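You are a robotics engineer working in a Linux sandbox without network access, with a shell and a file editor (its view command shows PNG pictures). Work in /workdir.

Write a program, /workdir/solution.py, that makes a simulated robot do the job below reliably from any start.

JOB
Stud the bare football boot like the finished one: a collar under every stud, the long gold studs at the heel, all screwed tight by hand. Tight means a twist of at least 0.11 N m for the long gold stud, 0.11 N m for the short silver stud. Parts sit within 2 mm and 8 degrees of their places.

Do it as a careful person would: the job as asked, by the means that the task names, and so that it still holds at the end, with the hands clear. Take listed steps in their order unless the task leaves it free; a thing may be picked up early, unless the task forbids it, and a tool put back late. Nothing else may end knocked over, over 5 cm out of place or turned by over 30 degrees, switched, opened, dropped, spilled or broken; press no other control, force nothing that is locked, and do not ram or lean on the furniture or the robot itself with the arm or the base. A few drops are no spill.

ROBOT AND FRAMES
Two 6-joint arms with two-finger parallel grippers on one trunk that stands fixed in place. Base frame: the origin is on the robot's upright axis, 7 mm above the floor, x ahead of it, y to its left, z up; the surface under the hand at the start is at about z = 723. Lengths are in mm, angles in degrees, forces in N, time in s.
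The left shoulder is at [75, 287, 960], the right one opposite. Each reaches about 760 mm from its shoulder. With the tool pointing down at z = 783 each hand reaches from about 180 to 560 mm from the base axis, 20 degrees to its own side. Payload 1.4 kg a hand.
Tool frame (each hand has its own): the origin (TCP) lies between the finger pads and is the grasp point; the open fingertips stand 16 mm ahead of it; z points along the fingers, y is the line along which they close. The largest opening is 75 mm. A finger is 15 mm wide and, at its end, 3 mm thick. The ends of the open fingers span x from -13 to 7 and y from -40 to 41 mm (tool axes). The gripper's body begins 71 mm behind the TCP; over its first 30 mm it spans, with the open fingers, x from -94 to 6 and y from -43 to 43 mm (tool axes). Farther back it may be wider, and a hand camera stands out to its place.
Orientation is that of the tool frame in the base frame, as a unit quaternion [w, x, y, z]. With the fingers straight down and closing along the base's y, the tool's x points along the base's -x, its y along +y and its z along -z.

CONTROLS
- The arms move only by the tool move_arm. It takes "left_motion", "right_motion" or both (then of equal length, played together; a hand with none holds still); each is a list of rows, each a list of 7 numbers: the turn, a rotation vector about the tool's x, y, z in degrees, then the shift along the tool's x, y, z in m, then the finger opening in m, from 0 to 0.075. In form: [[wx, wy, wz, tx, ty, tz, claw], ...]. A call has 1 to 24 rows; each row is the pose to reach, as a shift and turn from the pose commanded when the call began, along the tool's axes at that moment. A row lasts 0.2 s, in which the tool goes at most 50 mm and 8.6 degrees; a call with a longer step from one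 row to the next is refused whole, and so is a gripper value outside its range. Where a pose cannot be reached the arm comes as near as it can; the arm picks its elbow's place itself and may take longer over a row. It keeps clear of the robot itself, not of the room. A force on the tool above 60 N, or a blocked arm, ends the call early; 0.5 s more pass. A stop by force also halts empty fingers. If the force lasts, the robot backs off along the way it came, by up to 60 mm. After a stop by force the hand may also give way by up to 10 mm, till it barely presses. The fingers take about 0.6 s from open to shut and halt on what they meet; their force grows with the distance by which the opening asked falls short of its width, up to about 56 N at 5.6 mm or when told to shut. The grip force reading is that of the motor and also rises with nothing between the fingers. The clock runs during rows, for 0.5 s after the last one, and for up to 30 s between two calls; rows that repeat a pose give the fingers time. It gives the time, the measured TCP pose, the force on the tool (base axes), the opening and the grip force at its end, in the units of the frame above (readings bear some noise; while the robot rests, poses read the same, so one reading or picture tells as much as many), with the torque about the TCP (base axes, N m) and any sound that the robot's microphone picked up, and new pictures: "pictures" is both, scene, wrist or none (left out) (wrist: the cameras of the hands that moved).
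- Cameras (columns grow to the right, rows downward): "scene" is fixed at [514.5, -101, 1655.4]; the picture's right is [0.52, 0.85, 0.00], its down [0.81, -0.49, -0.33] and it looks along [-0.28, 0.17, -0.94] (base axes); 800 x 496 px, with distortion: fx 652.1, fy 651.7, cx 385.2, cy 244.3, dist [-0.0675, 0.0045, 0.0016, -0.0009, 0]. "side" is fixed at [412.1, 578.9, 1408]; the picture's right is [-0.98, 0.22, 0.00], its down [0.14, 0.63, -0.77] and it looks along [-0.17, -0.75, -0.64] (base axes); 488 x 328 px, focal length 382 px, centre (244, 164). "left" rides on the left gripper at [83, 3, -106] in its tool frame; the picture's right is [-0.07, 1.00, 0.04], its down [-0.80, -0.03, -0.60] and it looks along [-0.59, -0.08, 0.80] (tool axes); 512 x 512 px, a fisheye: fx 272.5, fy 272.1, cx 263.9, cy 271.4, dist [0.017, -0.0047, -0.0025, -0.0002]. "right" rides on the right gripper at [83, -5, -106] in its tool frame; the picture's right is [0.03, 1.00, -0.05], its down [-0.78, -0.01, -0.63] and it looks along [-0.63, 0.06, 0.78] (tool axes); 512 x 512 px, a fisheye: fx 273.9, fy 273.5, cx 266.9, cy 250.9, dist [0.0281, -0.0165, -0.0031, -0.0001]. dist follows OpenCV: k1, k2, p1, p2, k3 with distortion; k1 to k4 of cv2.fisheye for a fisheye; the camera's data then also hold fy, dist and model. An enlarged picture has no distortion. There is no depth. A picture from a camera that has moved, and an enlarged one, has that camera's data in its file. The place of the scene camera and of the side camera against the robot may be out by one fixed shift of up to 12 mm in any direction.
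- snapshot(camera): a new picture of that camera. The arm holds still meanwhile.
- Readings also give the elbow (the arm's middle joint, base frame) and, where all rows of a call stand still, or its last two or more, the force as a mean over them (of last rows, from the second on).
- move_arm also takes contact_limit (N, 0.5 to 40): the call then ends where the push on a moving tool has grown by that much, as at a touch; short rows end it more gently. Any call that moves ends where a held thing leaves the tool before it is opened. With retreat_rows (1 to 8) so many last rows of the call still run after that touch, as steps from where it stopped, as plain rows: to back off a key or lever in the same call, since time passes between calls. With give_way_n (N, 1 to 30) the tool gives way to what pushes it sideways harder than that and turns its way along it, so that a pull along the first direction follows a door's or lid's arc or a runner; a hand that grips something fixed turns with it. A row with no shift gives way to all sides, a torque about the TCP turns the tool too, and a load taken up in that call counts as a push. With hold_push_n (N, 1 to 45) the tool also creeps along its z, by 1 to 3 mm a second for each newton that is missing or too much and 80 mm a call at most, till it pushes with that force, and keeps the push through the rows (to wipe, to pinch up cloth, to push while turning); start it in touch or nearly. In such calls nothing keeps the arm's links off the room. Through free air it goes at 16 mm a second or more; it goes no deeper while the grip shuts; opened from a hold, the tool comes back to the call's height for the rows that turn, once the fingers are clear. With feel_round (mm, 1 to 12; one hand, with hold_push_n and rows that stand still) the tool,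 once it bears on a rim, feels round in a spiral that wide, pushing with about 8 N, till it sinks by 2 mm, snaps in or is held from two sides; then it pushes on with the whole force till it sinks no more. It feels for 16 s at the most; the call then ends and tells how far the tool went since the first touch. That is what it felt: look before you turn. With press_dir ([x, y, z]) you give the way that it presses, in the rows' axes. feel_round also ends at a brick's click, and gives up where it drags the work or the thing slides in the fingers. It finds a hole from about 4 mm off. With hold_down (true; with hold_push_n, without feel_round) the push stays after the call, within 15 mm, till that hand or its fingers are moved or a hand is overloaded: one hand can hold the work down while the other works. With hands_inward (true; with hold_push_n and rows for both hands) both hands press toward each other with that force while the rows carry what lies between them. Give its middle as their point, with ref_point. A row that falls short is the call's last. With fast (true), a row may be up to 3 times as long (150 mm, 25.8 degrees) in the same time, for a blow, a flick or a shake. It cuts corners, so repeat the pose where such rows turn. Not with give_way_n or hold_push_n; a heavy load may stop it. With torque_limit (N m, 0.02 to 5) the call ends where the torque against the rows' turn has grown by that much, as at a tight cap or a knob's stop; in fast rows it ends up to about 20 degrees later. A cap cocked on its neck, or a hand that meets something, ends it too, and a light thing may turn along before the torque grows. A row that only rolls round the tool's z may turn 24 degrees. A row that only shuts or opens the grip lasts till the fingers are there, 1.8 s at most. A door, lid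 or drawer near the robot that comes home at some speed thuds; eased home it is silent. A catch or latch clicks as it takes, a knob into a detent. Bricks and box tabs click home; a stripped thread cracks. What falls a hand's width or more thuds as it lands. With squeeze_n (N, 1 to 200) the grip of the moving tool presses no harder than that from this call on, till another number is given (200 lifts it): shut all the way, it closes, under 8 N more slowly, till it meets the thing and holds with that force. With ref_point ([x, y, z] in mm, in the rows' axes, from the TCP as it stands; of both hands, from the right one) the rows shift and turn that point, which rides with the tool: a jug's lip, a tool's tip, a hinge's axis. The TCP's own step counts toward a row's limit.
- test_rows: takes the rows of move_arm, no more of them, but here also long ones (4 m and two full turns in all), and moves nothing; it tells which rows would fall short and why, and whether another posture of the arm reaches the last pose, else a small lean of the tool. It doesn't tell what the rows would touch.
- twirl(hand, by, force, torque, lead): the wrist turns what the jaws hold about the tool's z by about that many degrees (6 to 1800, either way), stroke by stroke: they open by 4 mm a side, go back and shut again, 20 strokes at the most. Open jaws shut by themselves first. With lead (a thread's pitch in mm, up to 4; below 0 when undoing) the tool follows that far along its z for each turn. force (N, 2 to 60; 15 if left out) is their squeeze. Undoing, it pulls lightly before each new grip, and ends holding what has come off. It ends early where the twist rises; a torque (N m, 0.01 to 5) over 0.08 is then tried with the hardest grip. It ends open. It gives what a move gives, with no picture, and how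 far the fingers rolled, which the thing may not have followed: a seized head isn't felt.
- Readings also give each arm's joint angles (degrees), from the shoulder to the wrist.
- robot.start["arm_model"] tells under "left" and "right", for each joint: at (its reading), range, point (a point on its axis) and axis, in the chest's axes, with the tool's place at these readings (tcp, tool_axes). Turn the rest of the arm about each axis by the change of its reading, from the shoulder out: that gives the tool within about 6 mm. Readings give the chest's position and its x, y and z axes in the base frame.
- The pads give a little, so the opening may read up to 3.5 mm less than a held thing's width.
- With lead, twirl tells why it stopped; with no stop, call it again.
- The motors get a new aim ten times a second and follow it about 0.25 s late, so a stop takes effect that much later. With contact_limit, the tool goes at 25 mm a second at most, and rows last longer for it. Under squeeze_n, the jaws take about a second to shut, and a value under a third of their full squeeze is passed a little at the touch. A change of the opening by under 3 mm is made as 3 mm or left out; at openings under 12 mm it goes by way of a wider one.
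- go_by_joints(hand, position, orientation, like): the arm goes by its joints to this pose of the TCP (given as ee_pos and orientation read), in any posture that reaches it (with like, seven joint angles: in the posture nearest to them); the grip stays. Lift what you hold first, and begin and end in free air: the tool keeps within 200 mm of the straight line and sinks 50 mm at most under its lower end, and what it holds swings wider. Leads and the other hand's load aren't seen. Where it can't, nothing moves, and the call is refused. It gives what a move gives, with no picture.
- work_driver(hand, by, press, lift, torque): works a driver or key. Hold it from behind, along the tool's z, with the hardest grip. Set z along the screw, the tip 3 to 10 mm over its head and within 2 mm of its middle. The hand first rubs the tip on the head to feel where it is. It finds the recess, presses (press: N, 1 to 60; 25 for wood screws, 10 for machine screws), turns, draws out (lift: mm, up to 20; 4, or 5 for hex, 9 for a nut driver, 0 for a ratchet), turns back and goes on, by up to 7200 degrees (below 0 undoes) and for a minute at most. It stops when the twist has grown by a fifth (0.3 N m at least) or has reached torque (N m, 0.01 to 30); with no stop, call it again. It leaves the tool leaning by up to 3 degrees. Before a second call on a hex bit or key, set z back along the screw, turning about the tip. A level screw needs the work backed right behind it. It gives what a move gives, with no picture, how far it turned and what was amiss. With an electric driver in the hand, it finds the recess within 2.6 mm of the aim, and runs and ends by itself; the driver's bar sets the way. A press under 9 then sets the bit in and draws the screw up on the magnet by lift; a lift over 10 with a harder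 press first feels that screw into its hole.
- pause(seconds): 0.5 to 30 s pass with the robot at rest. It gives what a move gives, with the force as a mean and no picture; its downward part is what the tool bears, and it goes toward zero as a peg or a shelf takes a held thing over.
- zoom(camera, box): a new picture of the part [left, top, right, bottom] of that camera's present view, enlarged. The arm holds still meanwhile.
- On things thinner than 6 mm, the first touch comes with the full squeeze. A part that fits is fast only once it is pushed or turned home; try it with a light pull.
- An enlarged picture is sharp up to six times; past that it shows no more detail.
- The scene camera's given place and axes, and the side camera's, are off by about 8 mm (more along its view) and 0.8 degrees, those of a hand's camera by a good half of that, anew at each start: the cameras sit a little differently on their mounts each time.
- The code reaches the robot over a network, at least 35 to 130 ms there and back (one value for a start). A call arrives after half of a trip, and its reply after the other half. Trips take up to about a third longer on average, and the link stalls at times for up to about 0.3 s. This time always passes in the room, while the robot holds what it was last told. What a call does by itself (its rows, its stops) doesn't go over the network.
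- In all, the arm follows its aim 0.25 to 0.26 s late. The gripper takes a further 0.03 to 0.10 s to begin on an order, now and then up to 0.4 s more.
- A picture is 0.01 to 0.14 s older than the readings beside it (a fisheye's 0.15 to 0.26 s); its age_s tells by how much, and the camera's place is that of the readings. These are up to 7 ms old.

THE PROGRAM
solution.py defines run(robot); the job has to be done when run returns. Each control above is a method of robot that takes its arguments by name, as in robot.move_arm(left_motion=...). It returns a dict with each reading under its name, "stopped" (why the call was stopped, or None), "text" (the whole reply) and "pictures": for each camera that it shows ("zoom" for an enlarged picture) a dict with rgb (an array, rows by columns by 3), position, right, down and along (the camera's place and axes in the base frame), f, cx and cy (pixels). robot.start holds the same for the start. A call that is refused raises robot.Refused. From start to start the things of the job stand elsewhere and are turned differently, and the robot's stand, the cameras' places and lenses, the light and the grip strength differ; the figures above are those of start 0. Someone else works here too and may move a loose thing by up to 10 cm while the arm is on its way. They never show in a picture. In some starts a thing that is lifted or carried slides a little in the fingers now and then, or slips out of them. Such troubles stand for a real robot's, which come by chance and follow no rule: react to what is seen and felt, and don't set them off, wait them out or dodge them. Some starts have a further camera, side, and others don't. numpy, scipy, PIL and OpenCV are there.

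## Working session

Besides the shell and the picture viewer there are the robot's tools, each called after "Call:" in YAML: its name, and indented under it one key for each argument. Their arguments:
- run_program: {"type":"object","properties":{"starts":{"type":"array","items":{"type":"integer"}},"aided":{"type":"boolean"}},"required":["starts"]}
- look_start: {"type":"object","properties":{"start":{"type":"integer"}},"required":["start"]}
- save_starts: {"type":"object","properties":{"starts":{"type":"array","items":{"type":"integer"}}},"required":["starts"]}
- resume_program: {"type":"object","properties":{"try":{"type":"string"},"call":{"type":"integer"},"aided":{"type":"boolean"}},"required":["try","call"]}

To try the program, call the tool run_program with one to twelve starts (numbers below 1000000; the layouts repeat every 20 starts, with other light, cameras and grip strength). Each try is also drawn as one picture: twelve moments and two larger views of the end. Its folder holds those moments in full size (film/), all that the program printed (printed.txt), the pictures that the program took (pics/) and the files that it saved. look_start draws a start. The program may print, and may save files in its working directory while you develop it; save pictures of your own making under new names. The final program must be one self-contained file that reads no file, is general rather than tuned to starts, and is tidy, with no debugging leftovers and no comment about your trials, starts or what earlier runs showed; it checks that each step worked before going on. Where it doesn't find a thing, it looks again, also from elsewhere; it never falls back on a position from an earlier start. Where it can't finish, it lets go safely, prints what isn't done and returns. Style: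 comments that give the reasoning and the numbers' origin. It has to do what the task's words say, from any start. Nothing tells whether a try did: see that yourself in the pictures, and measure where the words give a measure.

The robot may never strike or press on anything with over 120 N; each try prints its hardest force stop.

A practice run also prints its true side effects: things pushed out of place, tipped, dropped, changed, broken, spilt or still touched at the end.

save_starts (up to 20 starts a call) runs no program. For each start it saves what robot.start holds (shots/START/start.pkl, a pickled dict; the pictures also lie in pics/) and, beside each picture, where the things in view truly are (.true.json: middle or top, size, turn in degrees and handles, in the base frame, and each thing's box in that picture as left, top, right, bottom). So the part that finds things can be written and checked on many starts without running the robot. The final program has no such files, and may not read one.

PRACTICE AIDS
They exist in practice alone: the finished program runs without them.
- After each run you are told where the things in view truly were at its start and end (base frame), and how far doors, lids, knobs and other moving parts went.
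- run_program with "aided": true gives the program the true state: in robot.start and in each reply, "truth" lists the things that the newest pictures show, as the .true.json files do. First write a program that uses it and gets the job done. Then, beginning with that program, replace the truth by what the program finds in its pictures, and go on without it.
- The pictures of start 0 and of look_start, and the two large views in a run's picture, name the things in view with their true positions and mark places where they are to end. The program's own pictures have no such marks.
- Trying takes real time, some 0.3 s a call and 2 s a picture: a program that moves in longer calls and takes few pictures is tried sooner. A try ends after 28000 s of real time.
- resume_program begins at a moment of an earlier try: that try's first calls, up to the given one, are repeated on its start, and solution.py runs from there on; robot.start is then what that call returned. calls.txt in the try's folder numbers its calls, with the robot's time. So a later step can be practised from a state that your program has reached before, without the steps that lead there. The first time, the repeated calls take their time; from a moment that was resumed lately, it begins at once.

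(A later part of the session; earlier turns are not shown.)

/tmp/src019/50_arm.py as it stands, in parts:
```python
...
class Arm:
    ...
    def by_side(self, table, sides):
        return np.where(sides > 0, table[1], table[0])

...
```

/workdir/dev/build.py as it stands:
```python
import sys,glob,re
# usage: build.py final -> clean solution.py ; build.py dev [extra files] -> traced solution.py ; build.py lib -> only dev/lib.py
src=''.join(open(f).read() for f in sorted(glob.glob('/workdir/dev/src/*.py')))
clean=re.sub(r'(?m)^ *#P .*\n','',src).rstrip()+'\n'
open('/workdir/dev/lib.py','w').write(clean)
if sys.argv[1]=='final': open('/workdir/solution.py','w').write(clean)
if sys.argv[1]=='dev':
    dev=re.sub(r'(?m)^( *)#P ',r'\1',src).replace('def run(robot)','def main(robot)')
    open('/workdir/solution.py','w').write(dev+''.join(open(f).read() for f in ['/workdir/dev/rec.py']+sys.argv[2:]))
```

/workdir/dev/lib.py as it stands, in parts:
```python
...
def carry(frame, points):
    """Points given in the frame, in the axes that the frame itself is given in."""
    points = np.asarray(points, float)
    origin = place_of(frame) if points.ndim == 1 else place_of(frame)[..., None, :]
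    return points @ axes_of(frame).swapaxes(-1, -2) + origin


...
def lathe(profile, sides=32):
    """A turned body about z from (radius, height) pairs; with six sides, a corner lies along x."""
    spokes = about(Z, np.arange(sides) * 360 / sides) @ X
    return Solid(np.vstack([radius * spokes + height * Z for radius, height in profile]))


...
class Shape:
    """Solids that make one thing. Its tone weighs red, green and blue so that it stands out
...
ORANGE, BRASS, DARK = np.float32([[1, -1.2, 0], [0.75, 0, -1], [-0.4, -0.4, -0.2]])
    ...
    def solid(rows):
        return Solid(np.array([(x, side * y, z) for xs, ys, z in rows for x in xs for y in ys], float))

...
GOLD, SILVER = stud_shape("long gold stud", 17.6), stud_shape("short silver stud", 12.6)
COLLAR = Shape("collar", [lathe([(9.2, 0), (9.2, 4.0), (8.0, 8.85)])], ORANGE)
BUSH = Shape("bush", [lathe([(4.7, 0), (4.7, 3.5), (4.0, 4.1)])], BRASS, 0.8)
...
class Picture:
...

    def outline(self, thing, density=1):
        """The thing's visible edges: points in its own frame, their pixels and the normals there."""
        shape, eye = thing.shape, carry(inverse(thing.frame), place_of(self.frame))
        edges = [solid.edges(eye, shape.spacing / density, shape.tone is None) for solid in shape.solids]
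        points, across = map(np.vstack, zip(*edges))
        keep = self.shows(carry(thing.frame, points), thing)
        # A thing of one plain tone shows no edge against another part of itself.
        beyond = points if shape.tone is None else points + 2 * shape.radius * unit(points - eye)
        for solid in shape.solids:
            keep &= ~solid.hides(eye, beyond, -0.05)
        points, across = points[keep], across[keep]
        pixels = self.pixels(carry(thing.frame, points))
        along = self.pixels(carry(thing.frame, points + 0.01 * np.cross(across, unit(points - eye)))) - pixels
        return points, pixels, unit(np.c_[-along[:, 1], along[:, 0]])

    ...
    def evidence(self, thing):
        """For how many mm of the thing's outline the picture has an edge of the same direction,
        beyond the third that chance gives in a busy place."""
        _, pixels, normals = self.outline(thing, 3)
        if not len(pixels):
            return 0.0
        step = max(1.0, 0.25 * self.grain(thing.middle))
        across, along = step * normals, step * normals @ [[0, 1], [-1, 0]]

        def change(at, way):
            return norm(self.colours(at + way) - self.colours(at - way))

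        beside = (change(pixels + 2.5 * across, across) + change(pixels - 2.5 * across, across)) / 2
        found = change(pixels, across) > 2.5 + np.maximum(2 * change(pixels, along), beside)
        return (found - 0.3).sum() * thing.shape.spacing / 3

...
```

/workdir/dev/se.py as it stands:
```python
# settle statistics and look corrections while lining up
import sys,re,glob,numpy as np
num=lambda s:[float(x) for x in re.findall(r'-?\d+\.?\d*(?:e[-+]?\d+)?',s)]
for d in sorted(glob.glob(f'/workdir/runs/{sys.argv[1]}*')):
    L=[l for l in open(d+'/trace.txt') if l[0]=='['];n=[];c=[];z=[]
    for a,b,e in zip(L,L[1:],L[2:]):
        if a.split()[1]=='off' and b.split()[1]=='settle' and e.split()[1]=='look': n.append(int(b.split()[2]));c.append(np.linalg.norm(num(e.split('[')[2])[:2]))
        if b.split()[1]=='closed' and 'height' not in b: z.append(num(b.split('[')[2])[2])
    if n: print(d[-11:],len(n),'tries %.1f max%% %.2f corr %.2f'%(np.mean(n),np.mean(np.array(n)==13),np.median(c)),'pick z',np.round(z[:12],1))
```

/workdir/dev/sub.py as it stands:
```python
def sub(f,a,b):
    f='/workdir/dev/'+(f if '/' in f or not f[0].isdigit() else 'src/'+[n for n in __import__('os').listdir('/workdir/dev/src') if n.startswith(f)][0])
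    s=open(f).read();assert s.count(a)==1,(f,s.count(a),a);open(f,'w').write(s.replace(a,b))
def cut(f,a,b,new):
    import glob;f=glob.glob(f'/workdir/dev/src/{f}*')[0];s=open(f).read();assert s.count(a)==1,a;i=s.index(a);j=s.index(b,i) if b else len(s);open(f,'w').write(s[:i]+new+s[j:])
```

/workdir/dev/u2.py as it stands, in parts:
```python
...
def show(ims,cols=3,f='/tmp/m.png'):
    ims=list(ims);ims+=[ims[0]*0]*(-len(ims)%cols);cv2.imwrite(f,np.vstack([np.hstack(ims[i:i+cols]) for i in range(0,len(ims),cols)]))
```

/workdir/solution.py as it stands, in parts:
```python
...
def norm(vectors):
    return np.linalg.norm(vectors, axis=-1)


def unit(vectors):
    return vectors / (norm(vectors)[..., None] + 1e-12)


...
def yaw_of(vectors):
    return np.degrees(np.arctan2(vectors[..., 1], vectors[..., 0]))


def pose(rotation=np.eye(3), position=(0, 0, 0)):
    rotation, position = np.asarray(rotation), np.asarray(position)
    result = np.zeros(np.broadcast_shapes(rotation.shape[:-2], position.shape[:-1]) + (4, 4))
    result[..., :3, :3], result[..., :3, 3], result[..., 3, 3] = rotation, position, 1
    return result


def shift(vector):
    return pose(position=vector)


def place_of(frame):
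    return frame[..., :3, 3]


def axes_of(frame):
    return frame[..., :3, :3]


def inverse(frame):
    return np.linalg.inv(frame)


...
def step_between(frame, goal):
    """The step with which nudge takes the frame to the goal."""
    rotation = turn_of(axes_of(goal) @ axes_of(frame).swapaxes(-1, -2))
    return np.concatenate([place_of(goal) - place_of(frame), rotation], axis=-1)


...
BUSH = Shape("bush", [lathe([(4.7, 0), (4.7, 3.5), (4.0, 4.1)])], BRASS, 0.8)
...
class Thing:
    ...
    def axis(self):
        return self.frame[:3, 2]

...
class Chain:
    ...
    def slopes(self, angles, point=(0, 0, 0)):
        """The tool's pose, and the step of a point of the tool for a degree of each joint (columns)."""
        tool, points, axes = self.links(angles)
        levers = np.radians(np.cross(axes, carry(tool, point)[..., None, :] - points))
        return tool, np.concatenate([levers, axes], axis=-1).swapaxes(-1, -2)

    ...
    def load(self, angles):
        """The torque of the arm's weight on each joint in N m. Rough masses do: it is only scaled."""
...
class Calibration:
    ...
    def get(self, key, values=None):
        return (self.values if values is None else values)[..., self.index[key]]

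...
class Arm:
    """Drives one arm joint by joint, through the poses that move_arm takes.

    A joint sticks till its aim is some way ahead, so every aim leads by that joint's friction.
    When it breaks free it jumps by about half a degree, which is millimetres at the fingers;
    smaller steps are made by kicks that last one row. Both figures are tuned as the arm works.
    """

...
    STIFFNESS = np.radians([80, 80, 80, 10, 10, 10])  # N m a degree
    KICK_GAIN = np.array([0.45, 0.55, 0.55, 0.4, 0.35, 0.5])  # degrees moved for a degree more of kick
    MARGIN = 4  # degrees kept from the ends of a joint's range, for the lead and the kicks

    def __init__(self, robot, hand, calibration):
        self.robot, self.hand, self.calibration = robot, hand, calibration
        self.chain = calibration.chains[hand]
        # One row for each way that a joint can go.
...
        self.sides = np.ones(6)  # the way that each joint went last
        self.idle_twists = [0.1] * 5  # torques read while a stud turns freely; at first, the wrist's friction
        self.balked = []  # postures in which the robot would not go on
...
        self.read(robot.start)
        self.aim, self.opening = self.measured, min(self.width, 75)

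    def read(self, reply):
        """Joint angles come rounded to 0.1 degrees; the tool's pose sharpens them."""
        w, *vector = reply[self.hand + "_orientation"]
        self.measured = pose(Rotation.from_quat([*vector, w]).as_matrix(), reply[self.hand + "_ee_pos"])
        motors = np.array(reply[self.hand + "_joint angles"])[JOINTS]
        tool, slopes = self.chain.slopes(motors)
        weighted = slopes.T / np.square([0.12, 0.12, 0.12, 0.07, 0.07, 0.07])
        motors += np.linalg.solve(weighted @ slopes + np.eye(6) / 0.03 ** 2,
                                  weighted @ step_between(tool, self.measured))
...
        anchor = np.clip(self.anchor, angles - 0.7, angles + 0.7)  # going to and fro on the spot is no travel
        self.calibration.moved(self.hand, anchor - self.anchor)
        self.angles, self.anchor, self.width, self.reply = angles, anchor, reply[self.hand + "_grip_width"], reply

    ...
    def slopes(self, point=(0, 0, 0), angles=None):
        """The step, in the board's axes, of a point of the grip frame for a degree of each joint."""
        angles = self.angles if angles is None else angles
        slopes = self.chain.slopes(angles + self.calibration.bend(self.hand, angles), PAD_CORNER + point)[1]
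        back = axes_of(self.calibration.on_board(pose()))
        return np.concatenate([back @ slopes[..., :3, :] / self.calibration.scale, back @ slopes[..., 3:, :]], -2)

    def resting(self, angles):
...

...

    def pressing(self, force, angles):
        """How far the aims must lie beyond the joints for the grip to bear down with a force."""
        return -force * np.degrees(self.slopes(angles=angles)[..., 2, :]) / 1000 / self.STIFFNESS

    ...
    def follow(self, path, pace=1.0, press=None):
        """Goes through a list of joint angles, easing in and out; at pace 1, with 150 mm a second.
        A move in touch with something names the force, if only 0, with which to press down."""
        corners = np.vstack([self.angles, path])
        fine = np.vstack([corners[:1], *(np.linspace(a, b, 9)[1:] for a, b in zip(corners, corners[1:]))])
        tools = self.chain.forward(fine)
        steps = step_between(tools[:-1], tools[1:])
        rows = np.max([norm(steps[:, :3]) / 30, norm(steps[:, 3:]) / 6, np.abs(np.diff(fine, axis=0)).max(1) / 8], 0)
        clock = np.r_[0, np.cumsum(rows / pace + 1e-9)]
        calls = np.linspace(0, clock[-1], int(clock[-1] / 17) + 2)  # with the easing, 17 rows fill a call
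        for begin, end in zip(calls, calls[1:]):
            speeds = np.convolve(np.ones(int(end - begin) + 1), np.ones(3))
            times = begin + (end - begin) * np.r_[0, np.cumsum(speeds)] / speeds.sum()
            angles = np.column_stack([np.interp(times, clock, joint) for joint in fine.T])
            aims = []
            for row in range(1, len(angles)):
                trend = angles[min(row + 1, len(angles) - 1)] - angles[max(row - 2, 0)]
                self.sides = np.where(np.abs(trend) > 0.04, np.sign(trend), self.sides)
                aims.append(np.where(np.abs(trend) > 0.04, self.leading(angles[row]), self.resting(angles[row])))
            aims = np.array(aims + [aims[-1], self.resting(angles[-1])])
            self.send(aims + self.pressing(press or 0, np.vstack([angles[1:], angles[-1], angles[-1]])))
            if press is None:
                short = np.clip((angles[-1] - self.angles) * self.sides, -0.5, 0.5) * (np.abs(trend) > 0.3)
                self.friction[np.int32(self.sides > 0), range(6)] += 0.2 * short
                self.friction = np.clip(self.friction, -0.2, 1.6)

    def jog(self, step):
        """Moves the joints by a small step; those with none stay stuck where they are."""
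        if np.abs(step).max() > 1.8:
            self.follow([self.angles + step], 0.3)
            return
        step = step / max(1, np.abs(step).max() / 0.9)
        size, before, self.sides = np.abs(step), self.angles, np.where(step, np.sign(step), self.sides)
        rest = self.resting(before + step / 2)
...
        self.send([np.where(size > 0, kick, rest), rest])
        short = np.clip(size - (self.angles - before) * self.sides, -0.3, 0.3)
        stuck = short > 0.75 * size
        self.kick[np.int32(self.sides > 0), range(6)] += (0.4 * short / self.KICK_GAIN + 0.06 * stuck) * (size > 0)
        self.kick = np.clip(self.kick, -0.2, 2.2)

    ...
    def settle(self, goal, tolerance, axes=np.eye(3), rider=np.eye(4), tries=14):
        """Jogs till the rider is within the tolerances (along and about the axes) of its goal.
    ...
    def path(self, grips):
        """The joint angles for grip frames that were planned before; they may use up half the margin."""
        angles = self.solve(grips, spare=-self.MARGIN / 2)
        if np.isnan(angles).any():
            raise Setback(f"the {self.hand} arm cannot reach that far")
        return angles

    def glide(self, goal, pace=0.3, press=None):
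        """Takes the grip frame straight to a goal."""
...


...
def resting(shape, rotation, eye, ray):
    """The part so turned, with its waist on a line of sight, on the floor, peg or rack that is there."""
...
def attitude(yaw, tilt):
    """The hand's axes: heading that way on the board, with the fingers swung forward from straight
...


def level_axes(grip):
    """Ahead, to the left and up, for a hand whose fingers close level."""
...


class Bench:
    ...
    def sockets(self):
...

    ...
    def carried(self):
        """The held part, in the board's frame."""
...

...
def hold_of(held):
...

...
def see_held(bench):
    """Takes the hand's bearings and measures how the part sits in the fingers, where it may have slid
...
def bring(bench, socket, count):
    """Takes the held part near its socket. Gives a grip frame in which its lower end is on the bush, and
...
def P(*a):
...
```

View /tmp/m.png

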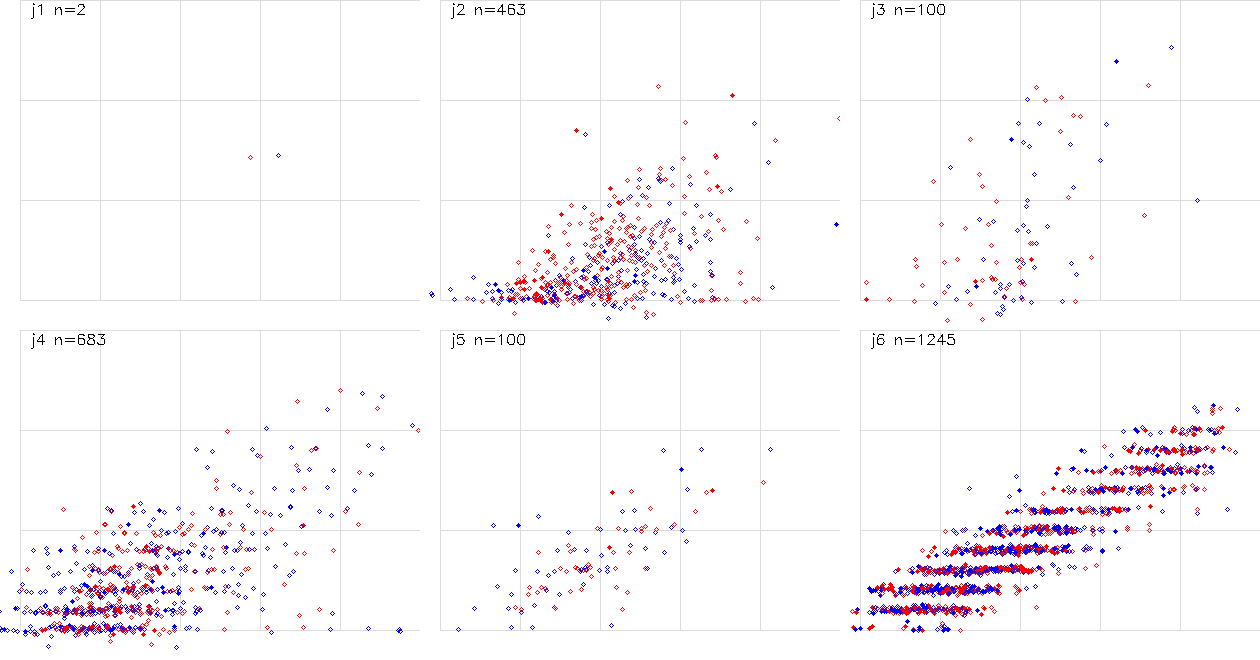

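```bash
cd /workdir && cp -r dev/src /tmp/src019 && cat > /tmp/e1.py <<'E'
from sub import *
cut('50','    PLAY = np.array','    STIFFNESS','''    PLAY = np.array([0.15, 0.03, 0.02, 0.015, 0.04, 0.02])  # how far a motor can be from its link, either way
    GEAR_LOSS = np.array([0, 0.09, 0.11, 0.45, 0.45, 0.45])  # degrees more of friction for a N m of load
''')
cut('50','        self.friction = np.array','        self.sides = np.ones','''        self.friction = np.array([[0.42, 0.58, 0.52, 0.65, 0.8, 0.8], [0.42, 0.42, 0.2, 0.55, 0.8, 0.8]])
        self.kick = np.array([[0.8, 0.95, 0.7, 0.6, 1.1, 0.95], [0.8, 0.65, 0.45, 0.55, 1.1, 0.95]])
''')
sub('50','        self.anchor = self.chain.zero\n','        self.angles = self.anchor = self.chain.zero\n')
sub('50','angles = motors - self.PLAY * self.sides','angles = np.clip(self.angles, motors - self.PLAY, motors + self.PLAY)')
cut('50','    def by_side','    def pressing','''    def resting(self, angles):
        """An aim that moves nothing: midway between the two that would."""
        return angles + (self.friction[1] - self.friction[0]) / 2

    def leading(self, angles, kicking=False):
        """An aim that draws each joint on to its angle, the way that it is going, or that just kicks it free."""
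        table, stickiness = (self.kick, 1.4) if kicking else (self.friction, 1)
        drag = stickiness * self.GEAR_LOSS * np.abs(self.chain.load(angles))
        return angles + self.sides * (self.PLAY + np.where(self.sides > 0, table[1], table[0]) + drag)

''')
sub('50','np.clip(self.friction, 0.2, 2.2)','np.clip(self.friction, -0.2, 1.6)')
sub('50','kick = before + self.sides * (self.PLAY + self.by_side(self.kick, self.sides) + size / self.KICK_GAIN)','kick = self.leading(before, kicking=True) + step / self.KICK_GAIN')
sub('50','np.clip(self.kick, 0.4, 2.8)','np.clip(self.kick, -0.2, 2.2)')
E
dev/py /tmp/e1.py; grep -n "by_side" dev/src/*; cat > dev/x1.py <<'E'
def fit_collar(bench, socket):
    arm, grip = bench.working, bring(bench, socket, 1)
    rnd=np.random.default_rng(1);A=level_axes(grip);ahead,side,_=A.T
    for trial in range(56):
        lean=(0,10)[trial%2];want=rnd.uniform([-2.8,-1.1,0],[1.6,1.1,0])
        S=arm.slopes(place_of(bench.held.frame),arm.path(grip) if not trial else None)[:3];sinking=S[:,1];up=-unit(sinking)
        axes = np.c_[unit(np.cross(side, up)), unit(np.cross(up, np.cross(side, up))), up]
        if not trial: see_held(bench);P('X slopes',(A.T@S).round(2).tolist())
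        for k in range(2):
            top,end=bench.sockets[socket]+BUSH.top*Z,bench.held.frame
            goal=pose(attitude(yaw_of(ahead),hold_of(bench.held)+lean)@axes_of(end),top+A@want+5*up)
            if norm(step_between(arm.grip@end,goal))>5: arm.glide(shift(up)@goal@inverse(end),.25)
            arm.settle(goal,[.4,.4,1.5,2,2,4],axes,end)
            h=bench.held;see_held(bench)
            if abs(hold_of(h)-hold_of(bench.held))>12: bench.held=h
            top,end=bench.sockets[socket]+BUSH.top*Z,bench.held.frame
            off=(place_of(arm.grip@end)-top)@axes
            if norm((off-want)[:2])<1: break
        at=lambda:((place_of(arm.grip@end)-top)@A).round(2).tolist()
        tilt=np.degrees(bench.carried.axis@A)[:2].round(1).tolist()
        arm.follow([arm.angles+np.eye(6)[1]*(off[2]+3+BUSH.top)/norm(sinking)],.1,press=0);res=[at()]
        for k in range(2):
            if res[-1][2]<-2.3: break
            step=np.zeros(6);step[[1,3]]=np.linalg.lstsq(S[:,[1,3]],1.5*ahead,rcond=None)[0];step[1]+=7/norm(sinking)
            arm.follow([arm.angles+step],.1,press=0);res.append(at())
        P('X',[lean,off.round(2).tolist(),tilt,res,bench.calibration.get('boot').round(2).tolist()])
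        for k in range(3):
            arm.follow([arm.angles-np.eye(6)[1]*(7-at()[2])/norm(sinking)],.2,press=0)
            if at()[2]>3: break
    raise RuntimeError('too many')
E
python3 dev/build.py dev dev/x1.py; tail -5 solution.py; grep -n "def fit_collar" solution.py
```

```text
        P('X',[lean,off.round(2).tolist(),tilt,res,bench.calibration.get('boot').round(2).tolist()])
        for k in range(3):
            arm.follow([arm.angles-np.eye(6)[1]*(7-at()[2])/norm(sinking)],.2,press=0)
            if at()[2]>3: break
    raise RuntimeError('too many')
1910:def fit_collar(bench, socket):
2178:def fit_collar(bench, socket):
```

Call:
run_program:
  starts: [32,34,35,37]
  aided: true

```text
start 32: the program ran to its end; ended at 1389 s after 1124 calls; force stops 0; side effects: fb collar2 is still touched; picture: runs/023_start32/film.png
truly, at the start (base frame, mm): stud collar middle [380.0, 282.0, 750.0], turned -81.0 degrees; stud collar middle [388.0, 229.0, 750.0], turned -81.0 degrees; stud collar middle [397.0, 176.0, 750.0], turned -81.0 degrees; stud collar middle [433.0, 290.0, 750.0], turned -81.0 degrees; stud collar middle [441.0, 237.0, 750.0], turned -81.0 degrees; stud collar middle [449.0, 185.0, 750.0], turned -81.0 degrees; long gold stud middle [394.0, 92.0, 746.0], turned -6.0 degrees; long gold stud middle [425.0, -105.0, 746.0], turned 90.0 degrees; short silver stud middle [355.0, 36.0, 738.0], turned 10.0 degrees; short silver stud middle [418.0, 17.0, 751.0], turned 173.0 degrees; short silver stud middle [488.0, 15.0, 746.0], turned -50.0 degrees; short silver stud middle [506.0, -135.0, 746.0], turned -126.0 degrees; finished football boot middle [549.0, 347.0, 828.0], turned -81.0 degrees; boot work board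 middle [502.0, 178.0, 742.0], turned -81.0 degrees; bare football boot middle [597.0, 46.0, 818.0], turned -81.0 degrees
truly, at the end (base frame, mm): stud collar middle [381.0, 281.0, 750.0], turned -81.0 degrees; stud collar middle [389.0, 229.0, 750.0], turned -81.0 degrees; stud collar middle [605.0, 141.0, 907.0], turned -74.0 degrees; stud collar middle [433.0, 290.0, 750.0], turned -81.0 degrees; stud collar middle [442.0, 237.0, 750.0], turned -81.0 degrees; stud collar middle [450.0, 184.0, 750.0], turned -81.0 degrees; long gold stud middle [395.0, 92.0, 746.0], turned -6.0 degrees; long gold stud middle [425.0, -106.0, 746.0], turned 90.0 degrees; short silver stud middle [355.0, 36.0, 738.0], turned 10.0 degrees; short silver stud middle [419.0, 17.0, 751.0], turned 173.0 degrees; short silver stud middle [489.0, 15.0, 746.0], turned -50.0 degrees; short silver stud middle [507.0, -136.0, 746.0], turned -126.0 degrees; bare football boot middle [598.0, 46.0, 818.0], turned -81.0 degrees; boot work board middle [503.0, 178.0, 742.0], turned -81.0 degrees; finished football boot middle [550.0, 347.0, 828.0], turned -81.0 degrees
rror('too many')
RuntimeError: too many

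start 34: the program ran to its end; ended at 1355 s after 1103 calls; force stops 0; side effects: fb collar1 is still touched; picture: runs/023_start34/film.png
truly, at the start (base frame, mm): stud collar middle [316.0, 128.0, 740.0], turned -91.0 degrees; stud collar middle [315.0, 77.0, 740.0], turned -91.0 degrees; stud collar middle [314.0, 25.0, 740.0], turned -91.0 degrees; stud collar middle [367.0, 128.0, 740.0], turned -91.0 degrees; stud collar middle [367.0, 76.0, 740.0], turned -91.0 degrees; stud collar middle [366.0, 24.0, 740.0], turned -91.0 degrees; long gold stud middle [370.0, -88.0, 736.0], turned -84.0 degrees; long gold stud middle [319.0, -341.0, 728.0], turned 154.0 degrees; short silver stud middle [381.0, -14.0, 736.0], turned -51.0 degrees; short silver stud middle [333.0, -132.0, 744.0], turned -91.0 degrees; short silver stud middle [364.0, -158.0, 736.0], turned -7.0 degrees; short silver stud middle [365.0, -330.0, 728.0], turned 33.0 degrees; finished football boot middle [488.0, 163.0, 816.0], turned -91.0 degrees; bare football boot middle [484.0, -133.0, 805.0], turned -91.0 degrees; boot work board middle [415.0, 9.0, 732.0], turned -91.0 degrees
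truly, at the end (base frame, mm): stud collar middle [317.0, 129.0, 740.0], turned -91.0 degrees; stud collar middle [508.0, -41.0, 888.0], turned 176.0 degrees; stud collar middle [315.0, 25.0, 740.0], turned -91.0 degrees; stud collar middle [368.0, 128.0, 740.0], turned -91.0 degrees; stud collar middle [368.0, 76.0, 740.0], turned -91.0 degrees; stud collar middle [367.0, 25.0, 740.0], turned -91.0 degrees; long gold stud middle [372.0, -87.0, 736.0], turned -84.0 degrees; long gold stud middle [319.0, -341.0, 728.0], turned 154.0 degrees; short silver stud middle [382.0, -13.0, 736.0], turned -51.0 degrees; short silver stud middle [335.0, -132.0, 744.0], turned -91.0 degrees; short silver stud middle [365.0, -158.0, 736.0], turned -7.0 degrees; short silver stud middle [365.0, -330.0, 728.0], turned 33.0 degrees; bare football boot middle [486.0, -132.0, 805.0], turned -91.0 degrees; boot work board middle [416.0, 10.0, 732.0], turned -91.0 degrees; finished football boot middle [489.0, 164.0, 816.0], turned -91.0 degrees
far heel: a collar is no longer where it was seen
rror('too many')
RuntimeError: too many

start 35: the program ran to its end; ended at 1048 s after 795 calls; force stops 0; side effects: fb collar5 is still touched; picture: runs/023_start35/film.png
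truly, at the start (base frame, mm): stud collar middle [370.0, 193.0, 745.0], turned -94.0 degrees; stud collar middle [367.0, 141.0, 745.0], turned -94.0 degrees; stud collar middle [364.0, 88.0, 745.0], turned -94.0 degrees; stud collar middle [423.0, 190.0, 745.0], turned -94.0 degrees; stud collar middle [420.0, 137.0, 745.0], turned -94.0 degrees; stud collar middle [416.0, 84.0, 745.0], turned -94.0 degrees; long gold stud middle [333.0, -23.0, 741.0], turned 145.0 degrees; long gold stud middle [402.0, -163.0, 741.0], turned -32.0 degrees; short silver stud middle [292.0, 43.0, 732.0], turned -128.0 degrees; short silver stud middle [345.0, -86.0, 741.0], turned 1.0 degrees; short silver stud middle [372.0, -118.0, 749.0], turned 35.0 degrees; short silver stud middle [334.0, -189.0, 741.0], turned -83.0 degrees; finished football boot middle [548.0, 220.0, 822.0], turned -94.0 degrees; bare football boot middle [528.0, -82.0, 811.0], turned -94.0 degrees; boot work board middle [466.0, 67.0, 737.0], turned -94.0 degrees
truly, at the end (base frame, mm): stud collar middle [371.0, 193.0, 745.0], turned -94.0 degrees; stud collar middle [367.0, 141.0, 745.0], turned -94.0 degrees; stud collar middle [364.0, 88.0, 745.0], turned -94.0 degrees; stud collar middle [424.0, 190.0, 745.0], turned -94.0 degrees; stud collar middle [420.0, 137.0, 745.0], turned -94.0 degrees; stud collar middle [557.0, 11.0, 899.0], turned -117.0 degrees; long gold stud middle [333.0, -23.0, 741.0], turned 145.0 degrees; long gold stud middle [402.0, -163.0, 741.0], turned -32.0 degrees; short silver stud middle [292.0, 43.0, 732.0], turned -128.0 degrees; short silver stud middle [346.0, -85.0, 741.0], turned 1.0 degrees; short silver stud middle [373.0, -117.0, 749.0], turned 35.0 degrees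; short silver stud middle [335.0, -189.0, 741.0], turned -83.0 degrees; bare football boot middle [530.0, -81.0, 811.0], turned -94.0 degrees; boot work board middle [466.0, 67.0, 737.0], turned -94.0 degrees; finished football boot middle [549.0, 220.0, 822.0], turned -94.0 degrees
rror('too many')
RuntimeError: too many

start 37: the program ran to its end; ended at 1097 s after 769 calls; force stops 0; side effects: fb collar4 is still touched; picture: runs/023_start37/film.png
truly, at the start (base frame, mm): stud collar middle [283.0, 211.0, 754.0], turned -81.0 degrees; stud collar middle [292.0, 159.0, 754.0], turned -81.0 degrees; stud collar middle [300.0, 108.0, 754.0], turned -81.0 degrees; stud collar middle [335.0, 220.0, 754.0], turned -81.0 degrees; stud collar middle [344.0, 168.0, 754.0], turned -81.0 degrees; stud collar middle [352.0, 116.0, 754.0], turned -81.0 degrees; long gold stud middle [315.0, 10.0, 749.0], turned 11.0 degrees; long gold stud middle [438.0, -154.0, 749.0], turned -152.0 degrees; short silver stud middle [248.0, 44.0, 741.0], turned 12.0 degrees; short silver stud middle [348.0, -46.0, 757.0], turned -69.0 degrees; short silver stud middle [386.0, -65.0, 749.0], turned -128.0 degrees; short silver stud middle [463.0, -222.0, 741.0], turned -123.0 degrees; finished football boot middle [449.0, 278.0, 831.0], turned -81.0 degrees; boot work board middle [405.0, 110.0, 745.0], turned -81.0 degrees; bare football boot middle [499.0, -19.0, 820.0], turned -81.0 degrees
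truly, at the end (base frame, mm): stud collar middle [283.0, 212.0, 754.0], turned -80.0 degrees; stud collar middle [292.0, 160.0, 754.0], turned -80.0 degrees; stud collar middle [301.0, 108.0, 754.0], turned -80.0 degrees; stud collar middle [335.0, 220.0, 754.0], turned -80.0 degrees; stud collar middle [506.0, 77.0, 908.0], turned -105.0 degrees; stud collar middle [353.0, 117.0, 754.0], turned -80.0 degrees; long gold stud middle [315.0, 10.0, 749.0], turned 11.0 degrees; long gold stud middle [438.0, -154.0, 749.0], turned -152.0 degrees; short silver stud middle [248.0, 44.0, 741.0], turned 12.0 degrees; short silver stud middle [349.0, -46.0, 757.0], turned -69.0 degrees; short silver stud middle [387.0, -65.0, 749.0], turned -128.0 degrees; short silver stud middle [463.0, -222.0, 741.0], turned -123.0 degrees; bare football boot middle [500.0, -18.0, 820.0], turned -81.0 degrees; boot work board middle [405.0, 111.0, 745.0], turned -80.0 degrees; finished football boot middle [450.0, 278.0, 831.0], turned -80.0 degrees
rror('too many')
RuntimeError: too many
```

```bash
cd /workdir && for d in runs/023_*; do cp -n solution.py $d/; done; cat > dev/x1p.py <<'E'
from u2 import *
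import glob,ast
ims=[[],[]]
for f in sorted(glob.glob(f'/workdir/runs/{sys.argv[1]}_*/trace.txt')):
    T=[l.split(' X ')[1] for l in open(f) if ' X ' in l];print(T[0].strip());R=[ast.literal_eval(l) for l in T[1:]]
    for i,lean in enumerate(sorted({r[0] for r in R})):
        im=np.full((260,330,3),255,np.uint8);pt=lambda x,y:(int(200+x*50),int(130-y*50))
        for v in range(-4,4): cv2.line(im,pt(v,-3),pt(v,3),(220,)*3 if v else (0,)*3);cv2.line(im,pt(-5,v),pt(5,v),(220,)*3 if v else (0,)*3)
        for r in R:
            if r[0]==lean:
                ok=r[3][-1][2]<-2.3;cv2.circle(im,pt(*r[1][:2]),5,[(0,170,0),(255,120,0),(255,0,255)][len(r[3])-1] if ok else (0,0,255),-1)
                cv2.polylines(im,[np.int32([pt(*p[:2]) for p in [r[1]]+r[3]])],0,(150,150,150))
        cv2.putText(im,f'{f[-21:-10]} lean {lean}',(4,14),0,.5,(0,0,0));ims[i].append(im)
        print(lean,'tilt',np.mean([r[2] for r in R if r[0]==lean],0),np.std([r[2] for r in R if r[0]==lean],0),'z',np.sort([r[3][-1][2] for r in R if r[0]==lean]).round(1)[::2])
show(ims[0]+ims[1],len(ims[0]))
E
dev/py dev/x1p.py 023; dev/py dev/se.py 023
```

```text
slopes [[-1.72, -1.17, -4.71, -3.83, 0.45, 0.0], [-9.66, 0.26, 1.0, 0.81, 3.14, -0.86], [-0.01, -9.46, -6.6, -2.29, 0.24, -0.0]]
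0 tilt [0.22 0.23] [0.64 0.99] z [-4.4 -4.  -3.3 -3.3 -3.  -2.9 -2.8 -1.  -0.7 -0.5 -0.3 -0.3 -0.2 -0.1]
10 tilt [-9.89 -1.43] [0.28 0.89] z [-3.1 -3.  -2.9 -2.6 -2.5 -2.4 -2.3 -2.3 -2.2 -1.  -0.2  0.1  1.4  1.6]
slopes [[-1.57, -1.33, -5.42, -4.12, 0.52, -0.0], [8.9, -0.28, -1.1, -0.83, -3.24, 0.89], [-0.01, -8.7, -6.42, -2.07, 0.18, 0.01]]
0 tilt [ 0.26 -1.3 ] [0.21 0.84] z [-0.6 -0.5 -0.3 -0.3 -0.3 -0.2 -0.2 -0.2 -0.1 -0.1 -0.1 -0.  -0.   0.2]
10 tilt [-9.91  1.43] [0.18 0.65] z [-1.  -0.9 -0.9 -0.7 -0.5 -0.4 -0.4 -0.3 -0.3  0.   0.1  1.4  1.5  1.6]
slopes [[-0.0, -1.4, -4.59, -3.98, 0.01, -0.0], [10.46, 0.01, 0.01, 0.01, -3.22, 0.89], [0.01, -10.11, -6.72, -2.32, -0.01, 0.0]]
0 tilt [0.44 0.46] [0.47 0.8 ] z [-5.  -4.8 -4.7 -4.6 -4.5 -4.4 -4.2 -0.8 -0.6 -0.5 -0.4 -0.3 -0.1 -0.1]
10 tilt [-9.89  0.12] [0.25 1.24] z [-3.5 -3.4 -3.3 -3.2 -3.  -3.  -2.9 -2.8 -2.8 -2.7  0.   1.4  1.5  1.8]
slopes [[-0.0, -1.14, -4.71, -3.96, 0.01, 0.0], [10.16, -0.04, -0.02, -0.0, -3.22, 0.88], [-0.05, -9.81, -6.78, -2.38, -0.01, 0.0]]
0 tilt [ 0.13 -0.16] [0.2  1.07] z [-3.9 -3.8 -3.6 -3.4 -1.  -0.8 -0.6 -0.5 -0.5 -0.4 -0.4 -0.3 -0.3 -0.2]
10 tilt [-9.85 -0.37] [0.22 0.97] z [-3.4 -3.3 -3.1 -3.1 -3.  -2.9 -2.7 -2.6 -0.2  0.3  0.7  1.2  1.2  1.4]
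```

View /tmp/m.png

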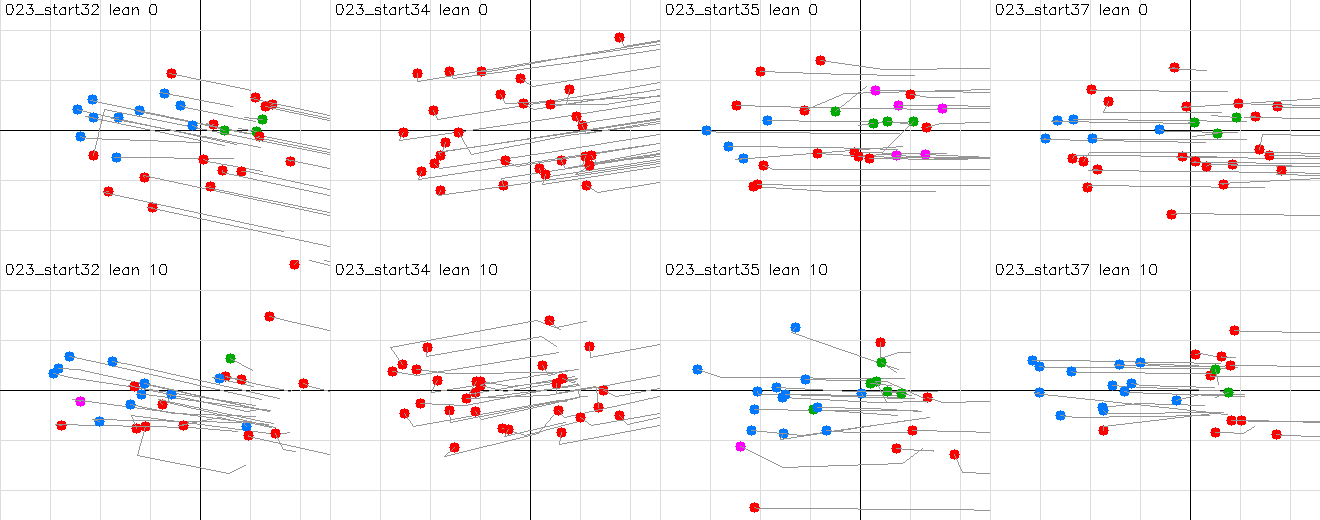

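```bash
cd /workdir && dev/tr 023_start34 50 175 'look|view' | tail -32; grep ' X ' runs/023_start34/trace.txt | grep '\[10,' | head -12 | cut -c1-170; dev/py dev/replay.py 023_start34 3 440 $(grep held runs/023_start34/trace.txt | sed -E 's/\[([0-9]+)\].*/\1/' | sed -n '1p;2p;4p')
```

```text
[68] examine collar 11.05 [-21.09 12.86 -.54] [.01 -.01 -1.] [.02 -.06 1.]
[68] grasp right collar [-110.54 75.08 4.34] cost -4.47 gap 33 yaw 130.00 tilt 42.00 True
[71] examine collar 20.40 [.6 -.32 .07] [.02 -.06 1.] [.06 -.06 1.]
[75] settle 1 [-.47 .71 -1.11 -.28 -.07 -.29]
[81] settle 3 [-.25 -.22 .33 -.02 .07 -.66]
[83] settle 2 [.08 .08 .27 -.42 .01 .]
[84] closed 16.82 20.00 [.16 .04 -.24 -.26 .32 -.01]
[86] bring 0 collar hold 37.36 run 15 corner [-.45 . 4.79]
[90] held [22.15 13.34 18.53] [-3.4 .07 2.9 -.32 4.18] gap 16.82
[90] X slopes [[-1.57, -1.33, -5.42, -4.12, .52, -.0], [8.9, -.28, -1.1, -.83, -3.24, .89], [-.01, -8.7, -6.42, -2.07, .18, .01]]
[92] settle 1 [.2 -. -1.39 -.34 -.27 -.27]
[94] held [23. 18.53 19.55] [-.95 -.02 .01 -.01 .42] gap 16.82
[108] settle 13 [.21 -.21 -.52 2.03 -.41 -2.24]
[110] held [23.5 18.06 -.85] [-.3 -.01 -. -.04 .1] gap 16.61
[113] X [0, [-.98, 1.17, 6.05], [.4, 2.1], [[-.82, 1.18, .39], [.59, 1.43, .16], [2.66, 1.78, -.15]], [1.54, 3.07, .28]]
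[116] settle 1 [-.01 .05 -.19 -.58 -.01 .84]
[118] held [22.3 17.94 12.11] [.28 .01 -.01 .04 -.07] gap 16.61
[119] settle 1 [.06 -.1 -.59 1.31 .07 -.47]
[121] held [22.3 18.23 18.96] [.16 -.02 -.05 -.07 .05] gap 16.61
[124] X [10, [1.36, -.35, 5.42], [-9.9, 1.5], [[1.32, .05, .57], [3.46, .44, .71], [7.1, 1.1, 1.08]], [1.66, 2.35, .07]]
[129] settle 3 [-.11 -.06 -.18 .37 -.14 -.52]
[131] held [22.8 17.94 19.38] [-.07 . .05 -.06 .47] gap 16.61
[133] settle 2 [.33 .3 .08 -1.39 -.78 1.25]
[135] held [22.3 18.23 18.96] [-.06 -.02 -.01 .02 .05] gap 16.61
[138] X [0, [.63, -.6, 5.11], [.8, -.9], [[.71, -.76, -.13], [2.49, -.43, -.02], [7.01, .29, -.61]], [1.34, 2.33, .17]]
[142] settle 2 [.15 .21 .31 -1.32 -.21 1.24]
[144] held [21.8 18.06 18.53] [.1 -.01 .01 -.1 .16] gap 16.61
[158] settle 13 [-.13 -.17 -.46 2.41 -.1 -1.45]
[160] held [22.65 18.36 19.55] [.05 .05 .01 -. -.06] gap 16.61
[163] X [10, [-2.55, .52, 5.1], [-10.0, 2.3], [[-2.8, .86, -.16], [.13, 1.4, -.23], [.61, 1.21, -.15]], [1.71, 1.81, .02]]
[166] settle 1 [.1 -.38 -1.02 .44 .03 -.67]
[168] held [21.8 17.64 18.53] [-.26 .01 .03 -.04 .03] gap 16.61
[124] X [10, [1.36, -0.35, 5.42], [-9.9, 1.5], [[1.32, 0.05, 0.57], [3.46, 0.44, 0.71], [7.1, 1.1, 1.08]], [1.66, 2.35, 0.07]]
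[163] X [10, [-2.55, 0.52, 5.1], [-10.0, 2.3], [[-2.8, 0.86, -0.16], [0.13, 1.4, -0.23], [0.61, 1.21, -0.15]], [1.71, 1.81, 0.02]]
[211] X [10, [-0.55, -0.77, 4.9], [-9.9, 2.3], [[-0.1, -0.9, -0.37], [0.96, -0.62, -0.3], [0.94, -0.6, -0.46]], [1.43, 1.99, 0.0]]
[235] X [10, [-1.0, 0.17, 5.18], [-9.8, 0.6], [[-0.39, 0.07, -0.72], [0.82, 0.22, -0.75], [0.94, 0.24, -0.76]], [1.41, 1.71, -0.05]]
[272] X [10, [-1.51, -1.14, 5.15], [-9.8, 1.0], [[-1.71, -1.33, -0.84], [0.17, -0.86, -0.43], [0.47, -0.51, -0.28]], [1.34, 1.79, -0.06]]
[301] X [10, [0.62, -0.85, 5.71], [-10.0, 1.6], [[0.59, -1.08, 0.38], [3.42, -0.57, 1.15], [7.8, 0.21, 1.43]], [1.39, 1.95, 0.03]]
[330] X [10, [-2.27, 0.42, 5.77], [-10.1, 1.2], [[-1.63, 0.34, -0.62], [0.59, 0.35, -0.74], [0.8, 0.39, -1.04]], [1.22, 1.88, -0.06]]
[362] X [10, [-0.99, 0.1, 5.34], [-9.9, 0.7], [[-0.51, -0.03, -0.55], [0.7, 0.18, -0.76], [0.93, 0.22, -0.69]], [1.09, 1.91, -0.11]]
[398] X [10, [0.56, -0.4, 4.33], [-10.2, 2.1], [[0.69, -0.54, 0.36], [4.28, 0.22, 1.31], [8.63, 0.95, 1.47]], [1.28, 1.63, -0.19]]
[423] X [10, [1.18, 0.88, 6.12], [-9.9, 1.0], [[1.21, 0.65, 0.35], [6.11, 1.51, 1.56], [10.49, 2.18, 1.87]], [1.34, 1.53, -0.12]]
[462] X [10, [0.38, 1.39, 6.1], [-10.1, 0.6], [[0.52, 1.26, 0.4], [1.11, 1.37, 0.34], [1.12, 1.38, 0.08]], [1.29, 1.57, -0.15]]
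[485] X [10, [1.78, -0.51, 5.6], [-10.1, 1.2], [[1.94, -0.68, 0.6], [5.75, 0.06, 1.35], [9.48, 0.69, 1.5]], [1.16, 1.68, -0.15]]
```

View /tmp/m.png

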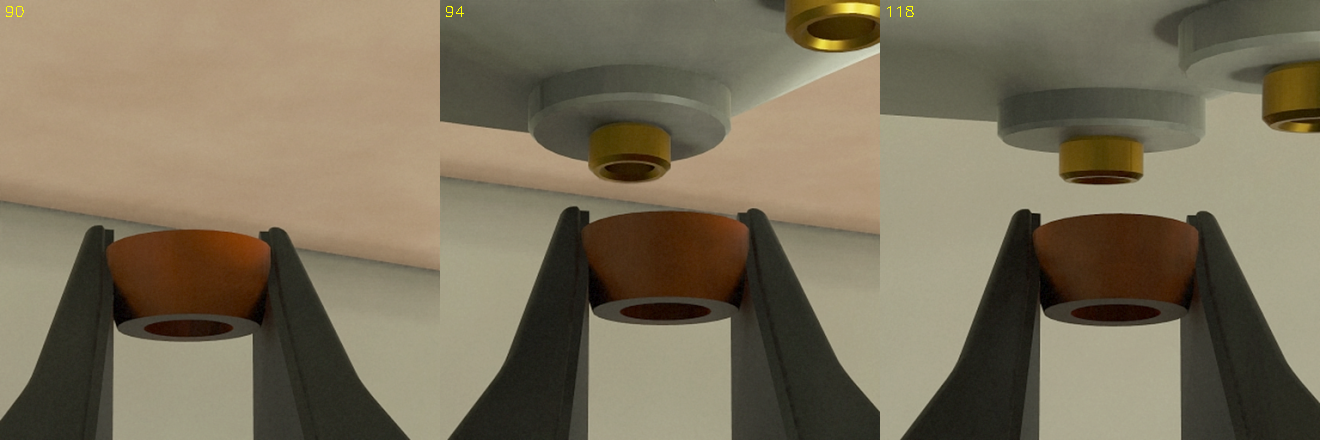

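```bash
cd /workdir && cat dev/mkds.py dev/ds.py dev/u2.py; ls runs/*/views.pkl | wc -l; (timeout 3000 dev/py dev/mkds.py runs/020_start32 runs/020_start34 runs/020_start35 runs/023_start34 runs/019_start32 runs/019_start34 runs/019_start37 runs/019_start35 > /tmp/mkds.log 2>&1 &)
```

```text
# replays runs and stores, per picture, the camera frame and the bench state -> views.pkl
from replay import *
from multiprocessing import Pool
def one(d):
    if os.path.exists(d+'/views.pkl'): return
    g={};exec(compile(open(d+'/solution.py').read(),'sol','exec'),g);V={};F=Fake(d);old=g['Bench'].picture
    T=lambda t:t and (t.shape.name,t.frame)
    def picture(b,name,point=None,radius=0):
        p=old(b,name,point,radius)
        if V: l=V[max(V)];l['frame']=l.pop('p').frame
        V[F.k]=dict(p=p,name=name,point=point,before=p.frame,loose=[T(t) for t in b.loose],fitted={(int(k[0]),k[1].name):t.frame for k,t in b.fitted.items()},held=T(b.carried) if b.held else None,
                    arms={h:(a.grip,a.gap,a.angles) for h,a in b.arms.items()},values=b.calibration.values.copy(),working=b.working and b.working.hand)
        return p
    g['Bench'].picture=picture;g['print']=lambda *a:None
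    try: g['run'](F)
    except Exception as e: print(d,repr(e)[:80])
    l=V[max(V)];l['frame']=l.pop('p').frame
    pickle.dump(V,open(d+'/views.pkl','wb'));print(d,len(V),F.k,len(F.log),flush=True)
if __name__=='__main__': Pool(2).map(one,sys.argv[1:],1)
from replay import *
from multiprocessing import Pool
SH={s.name:s for s in (COLLAR,GOLD,SILVER)}
class Run:
    def __init__(s,name):
        s.d='/workdir/runs/'+name;s.V=pickle.load(open(s.d+'/views.pkl','rb'));s.F=Fake(s.d)
        s.T=[(int(l.split(']')[0][1:]),l.split()[1:]) for l in open(s.d+'/trace.txt') if l[0]=='[']
    def calls(s,word): return [(k,w) for k,w in s.T if w[0]==word]
    def pic(s,k):
        v=s.V[k];p=Picture(list(s.F.get(k)['pictures'].values())[0]);p.frame=v['frame'];p.v=v
        p.loose=[Thing(SH[n],f) for n,f in v['loose']];p.fitted={(k,SH[n]):Thing(SH[n],f) for (k,n),f in v['fitted'].items()};p.held=v['held'] and Thing(SH[v['held'][0]],v['held'][1])
        p.screens=SCREENS+p.loose+list(p.fitted.values())+([p.held] if p.held else [])+[Thing(sh[0],g@shift(sd*gap/2*Y)) for g,gap,_ in v['arms'].values() for sd,sh in FINGERS.items()]
        return p
def runs(pat='0*'): return [f.split('/')[-2] for f in sorted(glob.glob(f'/workdir/runs/{pat}/views.pkl'))]
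from lib import *
import pickle,json,glob,time,sys,os
np.set_printoptions(precision=2,suppress=True,linewidth=170)
def data(f):
    p=json.load(open(f[:-4]+'.json'));p['rgb']=cv2.imread(f)[:,:,::-1].copy();return p
def start(s): return pickle.load(open(f'/workdir/shots/{s}/start.pkl','rb'))
def truth(s):
    T={}
    for f in glob.glob(f'/workdir/shots/{s%20}/pics/*.true.json'):
        for t in json.load(open(f))['things']: T[(t['name'],tuple(t['centre']))]=t
    return list(T.values())
def board(s):
    T=truth(s);g=lambda n:[t for t in T if t['name'].startswith(n)]
    b=g('boot work')[0];d=np.array(g('finished')[0]['centre'])-g('bare')[0]['centre']
    return np.array([*b['centre'][:2],g('bare')[0]['foot_top_z'][0],0,0,np.degrees(np.arctan2(d[1],d[0]))-90]),b['size'][0]/620
def draw(p,things,half=None,size=512,centre=None):
    c=p.pixels(things[0].middle if centre is None else centre) if half else p.size/2;h=half*p.grain(things[0].middle if centre is None else centre) if half else p.size.max()/2;k=size/2/h
    im=cv2.warpAffine(p.rgb,np.c_[k*np.eye(2),size/2-k*c],(size,size),flags=cv2.INTER_CUBIC);im=np.uint8(255*(np.clip(im,0,255)/255)**.75)[:,:,::-1].copy()
    for t in things:
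        for u in p.outline(t,2)[1]: cv2.circle(im,tuple(np.int32(((u-c)*k+size/2)*16)),12,(255,0,255),-1,cv2.LINE_AA,4)
    return im
def show(ims,cols=3,f='/tmp/m.png'):
    ims=list(ims);ims+=[ims[0]*0]*(-len(ims)%cols);cv2.imwrite(f,np.vstack([np.hstack(ims[i:i+cols]) for i in range(0,len(ims),cols)]))
12
```

```bash
cd /workdir && cat > /tmp/e2.py <<'E'
from sub import *
sub('20','COLLAR = Shape("collar", [lathe([(9.2, 0), (9.2, 4.0), (8.0, 8.85)])], ORANGE)','BORE = lathe([(5.0, -0.01), (5.0, 8.86)])  # only its rims show, on the collar\'s faces\nCOLLAR = Shape("collar", [lathe([(9.2, 0), (9.2, 4.0), (8.0, 8.85)]), BORE], ORANGE)')
cut('30','    def outline(','        points, across = map','''    def outline(self, thing, density=1, creases=False):
        """The thing's visible edges: points in its own frame, their pixels and the normals there."""
        shape, eye = thing.shape, carry(inverse(thing.frame), place_of(self.frame))
        creases = creases or shape.tone is None
        edges = [solid.edges(eye, shape.spacing / density, creases) for solid in shape.solids]
''')
sub('30','''        # A thing of one plain tone shows no edge against another part of itself.
        beyond = points if shape.tone is None else''','''        # In its own tone, a thing shows no edge against another part of itself.
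        beyond = points if creases else''')
sub('30','_, pixels, normals = self.outline(thing, 3)\n        if not len','_, pixels, normals = self.outline(thing, 3, creases=True)\n        if not len')
E
dev/py /tmp/e2.py; python3 dev/build.py lib; sleep 500; cat /tmp/mkds.log
```

```text
runs/020_start32 RuntimeError('too many')
runs/020_start32 106 339 340
runs/020_start35 RuntimeError('too many')
runs/020_start35 144 330 331
runs/020_start34 RuntimeError('too many')
runs/020_start34 202 340 341
runs/023_start34 RuntimeError('too many')
runs/023_start34 274 1103 1104
runs/019_start32 RuntimeError('too many setbacks')
runs/019_start32 626 2074 2075
runs/019_start34 RuntimeError('too many setbacks')
runs/019_start34 487 1014 1015
```

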